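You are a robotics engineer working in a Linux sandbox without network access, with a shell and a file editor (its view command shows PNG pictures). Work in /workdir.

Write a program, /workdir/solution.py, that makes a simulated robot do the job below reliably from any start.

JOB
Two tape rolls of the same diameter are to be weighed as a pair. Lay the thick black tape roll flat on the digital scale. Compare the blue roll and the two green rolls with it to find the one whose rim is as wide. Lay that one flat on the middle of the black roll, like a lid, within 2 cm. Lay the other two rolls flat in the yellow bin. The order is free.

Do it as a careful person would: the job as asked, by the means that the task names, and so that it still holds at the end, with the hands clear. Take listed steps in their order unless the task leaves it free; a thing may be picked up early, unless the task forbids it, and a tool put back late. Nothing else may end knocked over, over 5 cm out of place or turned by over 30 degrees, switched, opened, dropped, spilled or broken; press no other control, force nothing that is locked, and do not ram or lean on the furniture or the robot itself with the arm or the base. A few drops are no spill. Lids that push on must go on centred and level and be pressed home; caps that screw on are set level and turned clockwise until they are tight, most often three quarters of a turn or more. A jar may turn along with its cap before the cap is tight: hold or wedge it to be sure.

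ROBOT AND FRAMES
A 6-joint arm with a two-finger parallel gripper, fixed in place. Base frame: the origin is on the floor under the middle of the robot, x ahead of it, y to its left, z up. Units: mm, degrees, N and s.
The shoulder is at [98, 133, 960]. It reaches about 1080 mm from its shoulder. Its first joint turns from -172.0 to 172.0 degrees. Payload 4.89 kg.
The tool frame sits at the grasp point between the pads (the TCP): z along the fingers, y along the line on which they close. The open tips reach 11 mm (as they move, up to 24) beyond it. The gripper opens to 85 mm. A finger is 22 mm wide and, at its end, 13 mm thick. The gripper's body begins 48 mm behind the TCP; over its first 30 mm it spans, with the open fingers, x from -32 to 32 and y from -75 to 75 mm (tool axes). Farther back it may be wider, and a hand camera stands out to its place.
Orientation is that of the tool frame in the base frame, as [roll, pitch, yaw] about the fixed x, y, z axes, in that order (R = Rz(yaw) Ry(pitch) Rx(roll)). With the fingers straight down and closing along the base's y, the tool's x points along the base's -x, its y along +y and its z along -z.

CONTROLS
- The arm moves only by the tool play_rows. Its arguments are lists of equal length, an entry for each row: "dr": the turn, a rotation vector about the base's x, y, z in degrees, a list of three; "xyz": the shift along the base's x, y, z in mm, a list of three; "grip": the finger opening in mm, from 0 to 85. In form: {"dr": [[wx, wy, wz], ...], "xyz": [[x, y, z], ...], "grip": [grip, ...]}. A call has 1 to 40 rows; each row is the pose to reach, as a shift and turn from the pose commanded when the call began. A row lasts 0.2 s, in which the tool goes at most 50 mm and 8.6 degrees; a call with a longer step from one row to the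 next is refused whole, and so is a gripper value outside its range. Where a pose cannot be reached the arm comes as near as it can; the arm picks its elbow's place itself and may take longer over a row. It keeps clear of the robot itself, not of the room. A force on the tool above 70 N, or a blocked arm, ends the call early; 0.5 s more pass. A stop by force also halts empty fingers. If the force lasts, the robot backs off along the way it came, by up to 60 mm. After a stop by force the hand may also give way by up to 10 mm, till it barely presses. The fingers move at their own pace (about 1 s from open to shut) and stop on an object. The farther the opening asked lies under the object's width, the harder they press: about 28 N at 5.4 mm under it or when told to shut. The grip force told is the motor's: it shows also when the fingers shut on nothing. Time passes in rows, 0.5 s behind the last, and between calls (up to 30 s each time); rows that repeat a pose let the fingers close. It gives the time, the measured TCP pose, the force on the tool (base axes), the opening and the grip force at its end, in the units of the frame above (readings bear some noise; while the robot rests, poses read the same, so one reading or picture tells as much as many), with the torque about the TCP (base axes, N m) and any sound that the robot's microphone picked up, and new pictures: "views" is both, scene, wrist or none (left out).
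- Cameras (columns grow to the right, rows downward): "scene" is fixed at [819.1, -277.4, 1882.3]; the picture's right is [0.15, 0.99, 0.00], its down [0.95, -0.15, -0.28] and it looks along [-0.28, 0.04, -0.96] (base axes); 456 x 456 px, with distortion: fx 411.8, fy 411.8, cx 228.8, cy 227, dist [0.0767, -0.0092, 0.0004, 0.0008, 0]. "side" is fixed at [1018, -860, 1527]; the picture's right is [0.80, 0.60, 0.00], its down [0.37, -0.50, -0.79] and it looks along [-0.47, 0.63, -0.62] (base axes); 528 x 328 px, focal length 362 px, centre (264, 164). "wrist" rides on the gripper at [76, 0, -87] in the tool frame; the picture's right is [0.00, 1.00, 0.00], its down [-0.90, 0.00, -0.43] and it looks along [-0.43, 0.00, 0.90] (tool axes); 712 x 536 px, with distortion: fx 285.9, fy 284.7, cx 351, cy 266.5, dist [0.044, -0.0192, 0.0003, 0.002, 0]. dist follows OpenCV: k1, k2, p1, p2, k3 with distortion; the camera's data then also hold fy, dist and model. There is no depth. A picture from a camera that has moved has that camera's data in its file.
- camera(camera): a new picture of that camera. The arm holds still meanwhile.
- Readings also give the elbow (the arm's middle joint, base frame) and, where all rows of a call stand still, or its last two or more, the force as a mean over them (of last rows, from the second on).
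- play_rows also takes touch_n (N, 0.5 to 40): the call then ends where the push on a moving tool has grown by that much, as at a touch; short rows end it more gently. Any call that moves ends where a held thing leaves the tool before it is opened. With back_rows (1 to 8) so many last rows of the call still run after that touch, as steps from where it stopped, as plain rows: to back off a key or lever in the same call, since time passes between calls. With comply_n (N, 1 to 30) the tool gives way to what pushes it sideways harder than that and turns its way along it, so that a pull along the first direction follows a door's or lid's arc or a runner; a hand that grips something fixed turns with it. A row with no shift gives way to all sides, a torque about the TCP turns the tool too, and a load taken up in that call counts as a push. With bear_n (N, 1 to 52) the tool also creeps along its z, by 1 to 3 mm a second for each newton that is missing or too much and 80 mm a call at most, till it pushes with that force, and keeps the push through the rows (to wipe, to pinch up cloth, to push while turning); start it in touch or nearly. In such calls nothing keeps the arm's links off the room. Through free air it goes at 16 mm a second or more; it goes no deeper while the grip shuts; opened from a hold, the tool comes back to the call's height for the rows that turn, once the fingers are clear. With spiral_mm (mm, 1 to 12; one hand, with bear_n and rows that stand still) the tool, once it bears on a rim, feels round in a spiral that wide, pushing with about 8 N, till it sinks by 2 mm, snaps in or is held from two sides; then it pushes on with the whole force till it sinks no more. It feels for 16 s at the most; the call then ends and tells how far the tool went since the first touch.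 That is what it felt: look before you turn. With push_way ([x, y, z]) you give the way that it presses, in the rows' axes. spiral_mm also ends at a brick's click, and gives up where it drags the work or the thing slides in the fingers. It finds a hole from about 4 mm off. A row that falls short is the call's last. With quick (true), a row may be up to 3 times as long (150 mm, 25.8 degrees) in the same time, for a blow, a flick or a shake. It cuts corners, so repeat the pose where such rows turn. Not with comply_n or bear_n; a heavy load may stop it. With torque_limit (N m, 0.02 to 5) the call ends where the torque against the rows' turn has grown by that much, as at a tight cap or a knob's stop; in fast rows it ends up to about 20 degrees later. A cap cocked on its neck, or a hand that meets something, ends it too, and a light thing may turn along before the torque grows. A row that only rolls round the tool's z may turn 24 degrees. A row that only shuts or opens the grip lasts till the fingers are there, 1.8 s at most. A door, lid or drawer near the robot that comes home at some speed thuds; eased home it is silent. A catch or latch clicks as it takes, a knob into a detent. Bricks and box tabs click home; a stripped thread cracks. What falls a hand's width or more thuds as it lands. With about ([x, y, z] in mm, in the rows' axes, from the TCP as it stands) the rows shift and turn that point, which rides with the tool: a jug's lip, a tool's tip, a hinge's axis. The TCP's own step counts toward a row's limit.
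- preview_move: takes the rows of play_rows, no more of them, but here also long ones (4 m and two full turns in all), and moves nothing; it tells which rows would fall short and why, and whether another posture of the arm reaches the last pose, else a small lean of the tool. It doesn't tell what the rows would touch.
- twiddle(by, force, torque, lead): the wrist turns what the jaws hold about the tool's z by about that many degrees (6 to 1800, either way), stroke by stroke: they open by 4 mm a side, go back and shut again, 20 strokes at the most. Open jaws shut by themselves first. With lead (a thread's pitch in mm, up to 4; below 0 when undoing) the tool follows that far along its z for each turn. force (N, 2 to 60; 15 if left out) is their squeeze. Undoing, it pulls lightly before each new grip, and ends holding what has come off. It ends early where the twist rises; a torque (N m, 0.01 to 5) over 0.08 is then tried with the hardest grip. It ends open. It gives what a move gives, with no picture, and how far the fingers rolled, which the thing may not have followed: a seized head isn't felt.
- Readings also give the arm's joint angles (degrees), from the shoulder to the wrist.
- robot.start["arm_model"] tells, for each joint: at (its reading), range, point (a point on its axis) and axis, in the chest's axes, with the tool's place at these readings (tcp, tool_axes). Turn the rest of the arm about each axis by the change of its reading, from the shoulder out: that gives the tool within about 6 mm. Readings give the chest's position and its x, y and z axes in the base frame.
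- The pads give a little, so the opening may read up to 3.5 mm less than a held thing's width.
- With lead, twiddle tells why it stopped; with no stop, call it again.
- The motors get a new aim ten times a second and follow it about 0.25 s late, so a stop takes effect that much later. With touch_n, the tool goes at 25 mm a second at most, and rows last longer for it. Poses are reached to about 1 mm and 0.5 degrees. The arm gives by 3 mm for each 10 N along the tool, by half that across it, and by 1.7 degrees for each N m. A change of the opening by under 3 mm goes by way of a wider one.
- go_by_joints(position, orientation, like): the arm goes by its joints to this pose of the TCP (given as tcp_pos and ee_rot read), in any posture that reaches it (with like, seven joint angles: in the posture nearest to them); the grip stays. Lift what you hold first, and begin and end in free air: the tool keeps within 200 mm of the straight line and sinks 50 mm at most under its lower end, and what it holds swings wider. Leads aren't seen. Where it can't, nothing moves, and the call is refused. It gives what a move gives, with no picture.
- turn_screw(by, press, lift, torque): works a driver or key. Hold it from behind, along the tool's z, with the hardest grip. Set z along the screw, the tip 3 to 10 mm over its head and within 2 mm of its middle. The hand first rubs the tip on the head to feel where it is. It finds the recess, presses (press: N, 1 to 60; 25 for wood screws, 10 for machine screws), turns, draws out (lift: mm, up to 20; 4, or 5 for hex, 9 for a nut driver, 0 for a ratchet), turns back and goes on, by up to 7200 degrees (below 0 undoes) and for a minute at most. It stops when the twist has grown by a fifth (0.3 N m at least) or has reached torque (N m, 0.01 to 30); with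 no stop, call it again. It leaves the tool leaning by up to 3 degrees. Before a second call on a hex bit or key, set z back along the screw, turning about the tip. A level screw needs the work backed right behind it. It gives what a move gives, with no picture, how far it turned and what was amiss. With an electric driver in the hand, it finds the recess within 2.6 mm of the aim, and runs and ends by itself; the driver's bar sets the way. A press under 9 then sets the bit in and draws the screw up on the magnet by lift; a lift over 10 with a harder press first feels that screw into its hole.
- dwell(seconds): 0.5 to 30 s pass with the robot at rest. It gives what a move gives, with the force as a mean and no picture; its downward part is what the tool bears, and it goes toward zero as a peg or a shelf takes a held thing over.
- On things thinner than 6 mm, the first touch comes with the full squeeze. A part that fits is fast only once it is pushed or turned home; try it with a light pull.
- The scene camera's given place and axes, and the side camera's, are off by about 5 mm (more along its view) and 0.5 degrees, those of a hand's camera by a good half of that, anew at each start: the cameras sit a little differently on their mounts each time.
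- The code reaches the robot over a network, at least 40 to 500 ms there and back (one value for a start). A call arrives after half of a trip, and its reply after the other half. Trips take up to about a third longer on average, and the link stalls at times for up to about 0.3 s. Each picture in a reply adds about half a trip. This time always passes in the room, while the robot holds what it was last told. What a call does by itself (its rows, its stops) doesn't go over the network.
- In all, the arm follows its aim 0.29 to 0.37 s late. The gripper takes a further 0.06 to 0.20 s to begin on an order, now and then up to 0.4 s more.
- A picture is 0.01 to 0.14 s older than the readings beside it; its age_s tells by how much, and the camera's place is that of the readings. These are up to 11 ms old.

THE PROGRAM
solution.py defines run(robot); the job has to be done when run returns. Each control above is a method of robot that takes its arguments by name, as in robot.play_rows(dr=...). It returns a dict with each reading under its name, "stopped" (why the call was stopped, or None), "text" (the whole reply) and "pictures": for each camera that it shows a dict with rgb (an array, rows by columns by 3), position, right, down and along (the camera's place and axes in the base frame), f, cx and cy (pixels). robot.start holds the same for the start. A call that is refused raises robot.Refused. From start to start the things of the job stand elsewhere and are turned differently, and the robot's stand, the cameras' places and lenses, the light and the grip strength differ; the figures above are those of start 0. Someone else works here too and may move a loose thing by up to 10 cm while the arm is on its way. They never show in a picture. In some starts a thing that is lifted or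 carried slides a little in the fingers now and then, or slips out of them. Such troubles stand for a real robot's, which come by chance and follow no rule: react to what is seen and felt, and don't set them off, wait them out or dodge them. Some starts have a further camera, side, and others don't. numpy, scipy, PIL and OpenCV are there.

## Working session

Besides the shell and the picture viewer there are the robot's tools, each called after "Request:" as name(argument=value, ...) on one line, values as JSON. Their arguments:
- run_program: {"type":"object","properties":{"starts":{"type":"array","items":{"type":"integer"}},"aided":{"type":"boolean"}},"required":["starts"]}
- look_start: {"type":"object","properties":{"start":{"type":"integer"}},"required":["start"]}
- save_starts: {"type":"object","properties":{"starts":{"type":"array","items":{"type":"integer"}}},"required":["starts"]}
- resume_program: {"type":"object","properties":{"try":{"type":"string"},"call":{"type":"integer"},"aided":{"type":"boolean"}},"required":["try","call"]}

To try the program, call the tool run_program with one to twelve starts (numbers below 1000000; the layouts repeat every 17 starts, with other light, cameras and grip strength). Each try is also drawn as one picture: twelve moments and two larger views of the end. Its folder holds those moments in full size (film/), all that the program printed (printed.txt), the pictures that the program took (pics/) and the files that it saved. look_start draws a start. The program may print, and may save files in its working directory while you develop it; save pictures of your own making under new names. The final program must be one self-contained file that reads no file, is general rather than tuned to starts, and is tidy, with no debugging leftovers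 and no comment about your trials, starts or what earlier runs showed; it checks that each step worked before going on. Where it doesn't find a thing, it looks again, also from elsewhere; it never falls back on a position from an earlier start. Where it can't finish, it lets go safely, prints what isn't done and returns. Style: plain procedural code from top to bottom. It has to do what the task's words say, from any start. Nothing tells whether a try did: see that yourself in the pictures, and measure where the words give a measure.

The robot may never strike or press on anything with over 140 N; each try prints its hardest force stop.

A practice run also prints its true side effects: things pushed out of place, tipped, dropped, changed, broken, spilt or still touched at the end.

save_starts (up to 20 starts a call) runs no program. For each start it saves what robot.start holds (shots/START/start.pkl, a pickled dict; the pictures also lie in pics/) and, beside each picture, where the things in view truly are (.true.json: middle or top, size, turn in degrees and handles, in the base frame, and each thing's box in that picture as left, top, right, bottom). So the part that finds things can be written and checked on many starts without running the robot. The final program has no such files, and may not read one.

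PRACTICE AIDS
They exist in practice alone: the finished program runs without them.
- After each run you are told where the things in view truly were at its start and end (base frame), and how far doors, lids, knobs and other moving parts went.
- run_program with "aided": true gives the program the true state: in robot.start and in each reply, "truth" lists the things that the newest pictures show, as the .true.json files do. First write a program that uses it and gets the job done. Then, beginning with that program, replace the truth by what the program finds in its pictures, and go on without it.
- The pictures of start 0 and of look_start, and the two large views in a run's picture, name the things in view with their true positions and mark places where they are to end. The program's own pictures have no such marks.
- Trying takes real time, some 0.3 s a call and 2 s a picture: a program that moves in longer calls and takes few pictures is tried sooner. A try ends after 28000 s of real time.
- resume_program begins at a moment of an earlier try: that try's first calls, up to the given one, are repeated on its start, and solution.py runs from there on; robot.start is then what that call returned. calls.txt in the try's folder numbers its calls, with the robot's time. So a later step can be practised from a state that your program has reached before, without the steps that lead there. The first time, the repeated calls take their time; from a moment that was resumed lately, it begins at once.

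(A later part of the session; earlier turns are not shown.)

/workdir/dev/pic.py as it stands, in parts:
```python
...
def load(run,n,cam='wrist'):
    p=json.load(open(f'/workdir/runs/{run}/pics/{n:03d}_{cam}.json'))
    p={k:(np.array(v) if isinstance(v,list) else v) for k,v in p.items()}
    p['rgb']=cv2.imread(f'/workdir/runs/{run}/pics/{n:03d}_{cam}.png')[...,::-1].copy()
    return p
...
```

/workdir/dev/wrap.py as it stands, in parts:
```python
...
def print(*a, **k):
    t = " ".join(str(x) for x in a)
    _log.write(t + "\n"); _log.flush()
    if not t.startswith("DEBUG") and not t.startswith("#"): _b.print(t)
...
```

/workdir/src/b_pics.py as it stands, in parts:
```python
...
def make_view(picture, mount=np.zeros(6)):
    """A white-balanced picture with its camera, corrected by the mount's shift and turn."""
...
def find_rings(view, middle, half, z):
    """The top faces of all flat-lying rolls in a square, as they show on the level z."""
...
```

View /workdir/runs/029_start722/film.png

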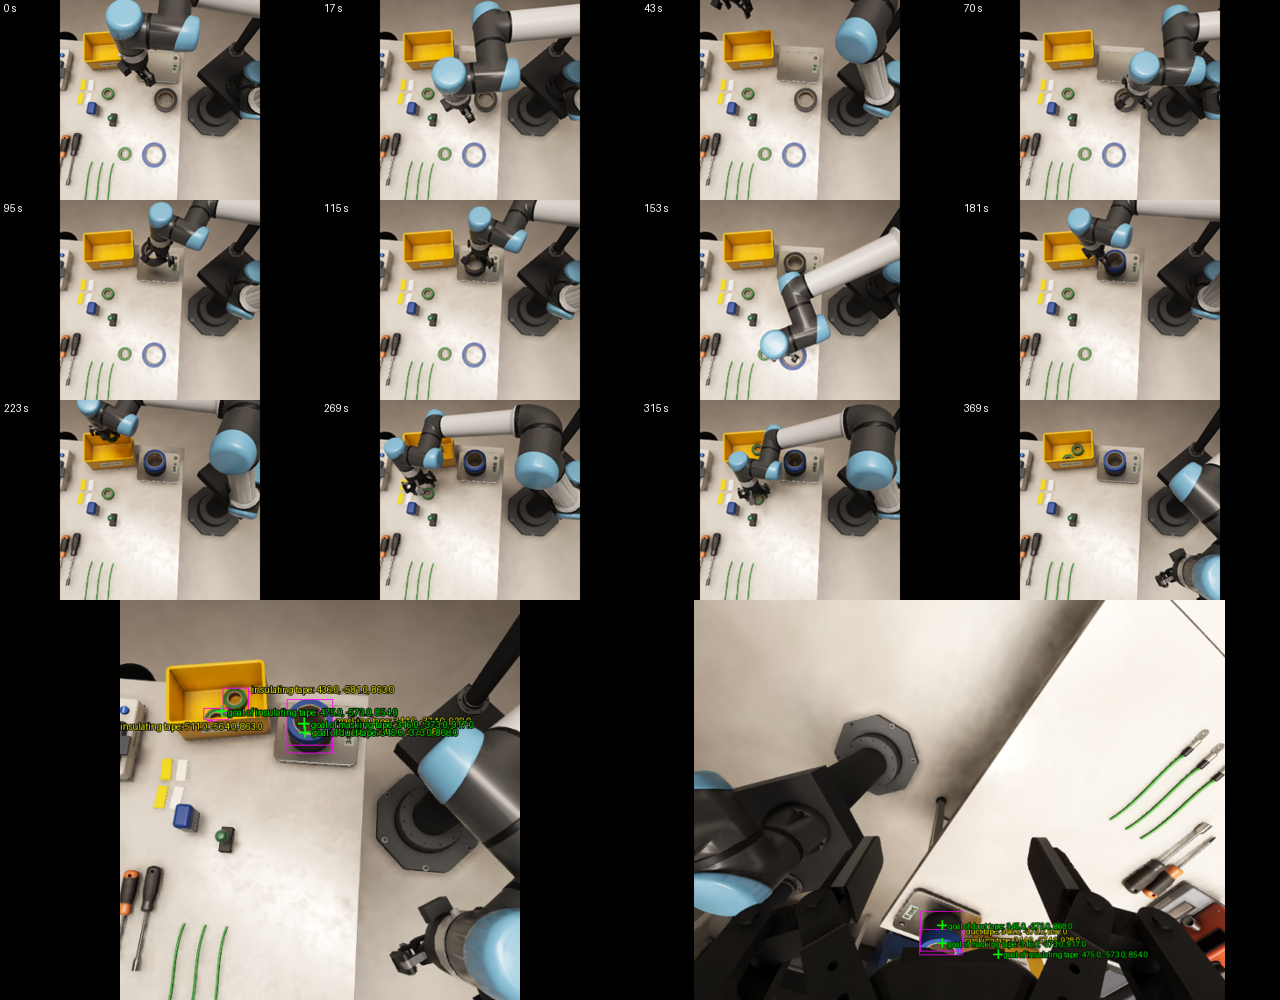

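View /workdir/runs/029_start723/film.png

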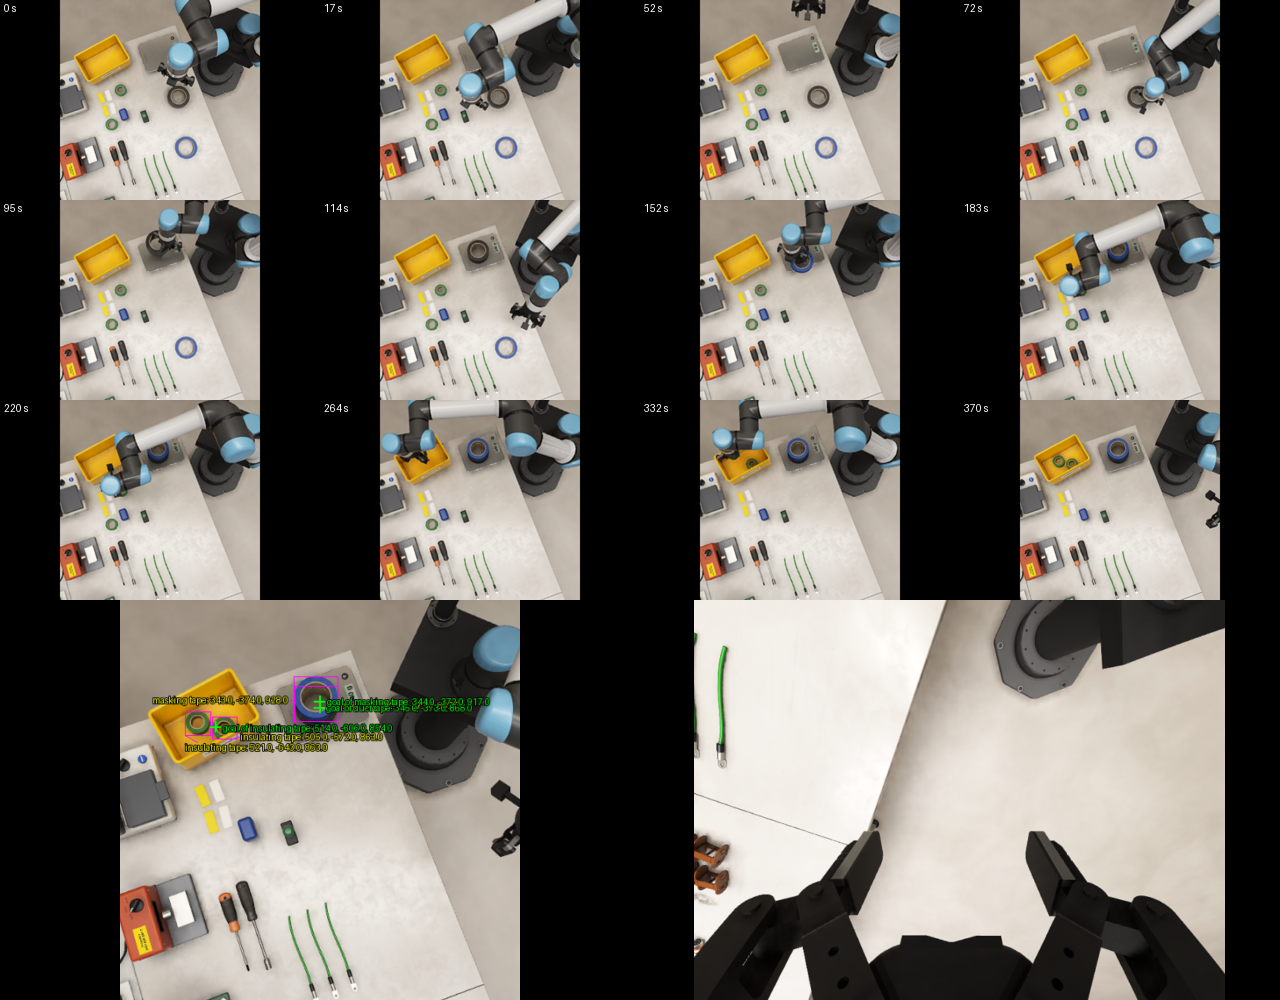

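```bash
cd /workdir; ls runs/029_start722/pics | grep png | tr '\n' ' '; echo; sed -n 70,140p runs/029_start722/calls.txt | tr '\n' '|'; cat dev/pic.py | head -30
```

```text
000_scene.png 000_side.png 000_wrist.png 002_scene.png 005_wrist.png 008_wrist.png 011_wrist.png 014_wrist.png 016_wrist.png 019_wrist.png 021_wrist.png 024_wrist.png 026_wrist.png 029_wrist.png 031_wrist.png 034_wrist.png 038_wrist.png 043_wrist.png 046_wrist.png 057_wrist.png 060_wrist.png 062_wrist.png 064_wrist.png 070_wrist.png 075_wrist.png 078_wrist.png 088_wrist.png 090_wrist.png 092_wrist.png 095_wrist.png 098_wrist.png 103_wrist.png 106_wrist.png 115_wrist.png 117_wrist.png 120_wrist.png 122_wrist.png 126_wrist.png 134_wrist.png 136_wrist.png 138_wrist.png 140_wrist.png 143_wrist.png 145_wrist.png 148_wrist.png 153_wrist.png 155_wrist.png 164_wrist.png 167_wrist.png 169_wrist.png 171_wrist.png 
70 189.0 s play_rows|71 189.2 s camera|72 192.3 s play_rows|73 192.5 s camera|74 197.3 s play_rows|75 201.5 s play_rows|76 201.7 s camera|77 205.6 s play_rows|78 207.6 s play_rows|79 210.3 s play_rows|80 210.6 s camera|81 222.8 s play_rows|82 223.0 s camera|83 228.2 s play_rows|84 234.0 s play_rows|85 236.8 s play_rows|86 238.8 s play_rows|87 241.1 s play_rows|88 243.2 s play_rows|89 245.2 s play_rows|90 245.4 s camera|91 249.0 s play_rows|92 249.2 s camera|93 252.1 s play_rows|94 252.3 s camera|95 255.0 s play_rows|96 255.3 s camera|97 264.9 s play_rows|98 269.1 s play_rows|99 269.4 s camera|100 273.2 s play_rows|101 276.1 s play_rows|102 279.0 s play_rows|103 281.3 s play_rows|104 283.4 s play_rows|105 285.7 s play_rows|106 286.0 s camera|107 288.8 s play_rows|108 289.0 s camera|109 291.6 s play_rows|110 291.9 s camera|111 295.8 s play_rows|112 296.1 s camera|113 298.7 s play_rows|114 298.9 s camera|115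 301.6 s play_rows|116 301.9 s camera|117 307.1 s play_rows|118 311.2 s play_rows|119 311.4 s camera|120 315.4 s play_rows|121 317.3 s play_rows|122 320.0 s play_rows|123 320.3 s camera|124 328.9 s play_rows|125 329.2 s camera|126 334.6 s play_rows|127 340.4 s play_rows|128 343.2 s play_rows|129 345.1 s play_rows|130 347.5 s play_rows|131 349.6 s play_rows|132 351.5 s play_rows|133 351.7 s camera|134 355.3 s play_rows|135 355.5 s camera|136 359.1 s play_rows|137 359.3 s camera|138 361.5 s play_rows|139 361.8 s camera|140 368.8 s play_rows|import json,cv2,numpy as np,sys,glob,os
sys.path.insert(0,'/workdir')
def load(run,n,cam='wrist'):
    p=json.load(open(f'/workdir/runs/{run}/pics/{n:03d}_{cam}.json'))
    p={k:(np.array(v) if isinstance(v,list) else v) for k,v in p.items()}
    p['rgb']=cv2.imread(f'/workdir/runs/{run}/pics/{n:03d}_{cam}.png')[...,::-1].copy()
    return p
def nums(run,cam='wrist'):
    return sorted(int(os.path.basename(f)[:3]) for f in glob.glob(f'/workdir/runs/{run}/pics/*_{cam}.png'))
```

```bash
cd /workdir; python3 - <<'E'
import sys; sys.path.insert(0,'dev'); sys.path.insert(0,'.')
import numpy as np, cv2, pic, solution as S
run='029_start722'
ims=[]
for n in (117,120,122,126,134,136,138,140,143,145,148):
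    p=pic.load(run,n); v=S.make_view(p)
    rs=[r for r in S.find_rings(v,np.array([625.,-417.]),130,868.5) if r['colour']=='green']
    print(n,p['position'].round(1),[(r['point'].round(1),round(r['core'],1),round(r['cover'],2)) for r in rs])
    if n in (126,134,148,153): ims.append(p['rgb'])
ims.append(pic.load(run,153)['rgb'])
cv2.imwrite('dev/m722.png',np.vstack([np.hstack(ims[:2]),np.hstack(ims[2:4])])[...,::-1])
E
```

```text
117 [ 545.2 -355.8 1180.6] [(array([ 625.5, -413.3,  868.5]), np.float64(20.4), 1.0)]
120 [ 604.7 -513.  1179.5] [(array([ 627. , -413.5,  868.5]), np.float64(20.5), 1.0)]
122 [ 713.7 -366.9 1181.6] [(array([ 626.7, -413.5,  868.5]), np.float64(20.5), 1.0)]
126 [ 638.2 -365.6 1032.4] [(array([ 624.5, -417.4,  868.5]), np.float64(20.2), 1.0)]
134 [ 545.8 -355.4 1180.7] [(array([ 606.4, -363.6,  868.5]), np.float64(20.5), 1.0)]
136 [ 605.7 -510.4 1179.2] [(array([ 606.7, -363. ,  868.5]), np.float64(20.6), 1.0)]
138 [ 713.1 -367.4 1181.9] [(array([ 606.7, -363. ,  868.5]), np.float64(20.5), 1.0)]
140 [ 522.3 -305.  1181.2] [(array([ 605.3, -363.6,  868.5]), np.float64(20.5), 1.0)]
143 [ 593.2 -457.9 1180.4] [(array([ 606.4, -362.6,  868.5]), np.float64(20.4), 1.0)]
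145 [ 690.7 -307.3 1180.7] [(array([ 606. , -362.6,  868.5]), np.float64(20.6), 1.0)]
148 [ 631.4 -316.2 1033. ] [(array([ 604.7, -362.5,  868.5]), np.float64(20.2), 1.0)]
```

View /workdir/dev/m722.png

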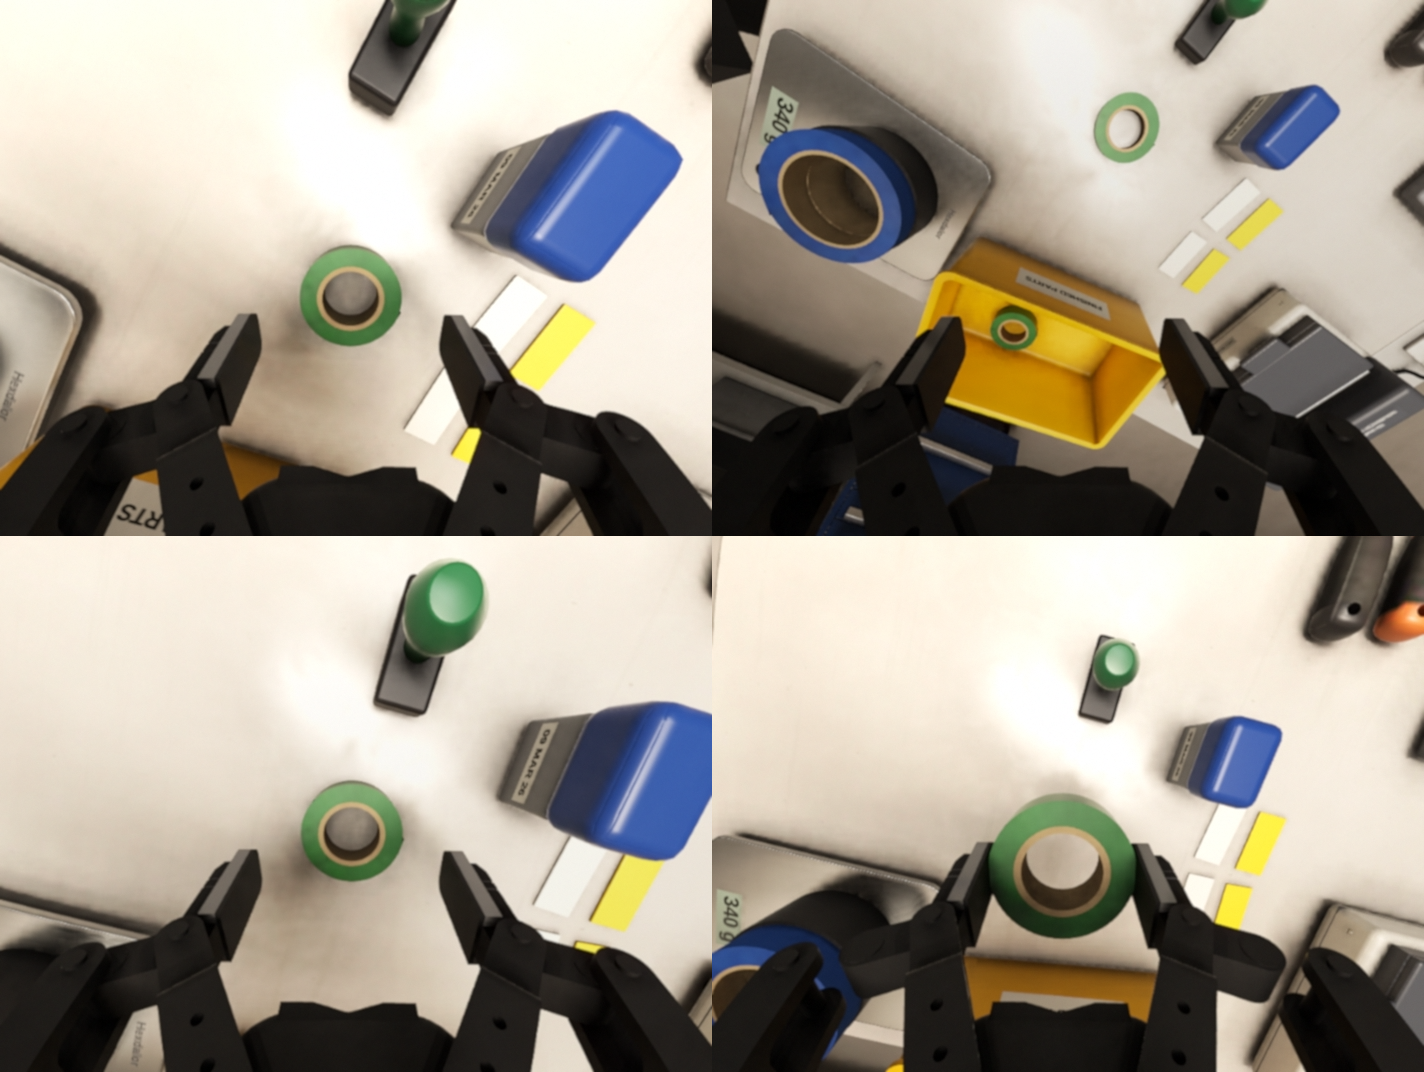

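```bash
cd /workdir; md5sum solution.py runs/028_start700/solution.py runs/029_start723/solution.py; grep -c "DEBUG\|truth" solution.py; grep -n "open(" solution.py; for k in "slipped out" "has slid" "does not show\|did not get"; do echo "$k: tries $(grep -l "$k" runs/02[89]_start7*/printed.txt | wc -l), times $(cat runs/02[89]_start7*/printed.txt | grep -c "$k")"; done; grep -l "^Done" runs/02[89]_start7*/printed.txt | wc -l
```

```text
980c7a49932b7a07050157b00e315b67  solution.py
980c7a49932b7a07050157b00e315b67  runs/028_start700/solution.py
980c7a49932b7a07050157b00e315b67  runs/029_start723/solution.py
0
slipped out: tries 5, times 8
has slid: tries 2, times 4
does not show\|did not get: tries 8, times 8
24
```

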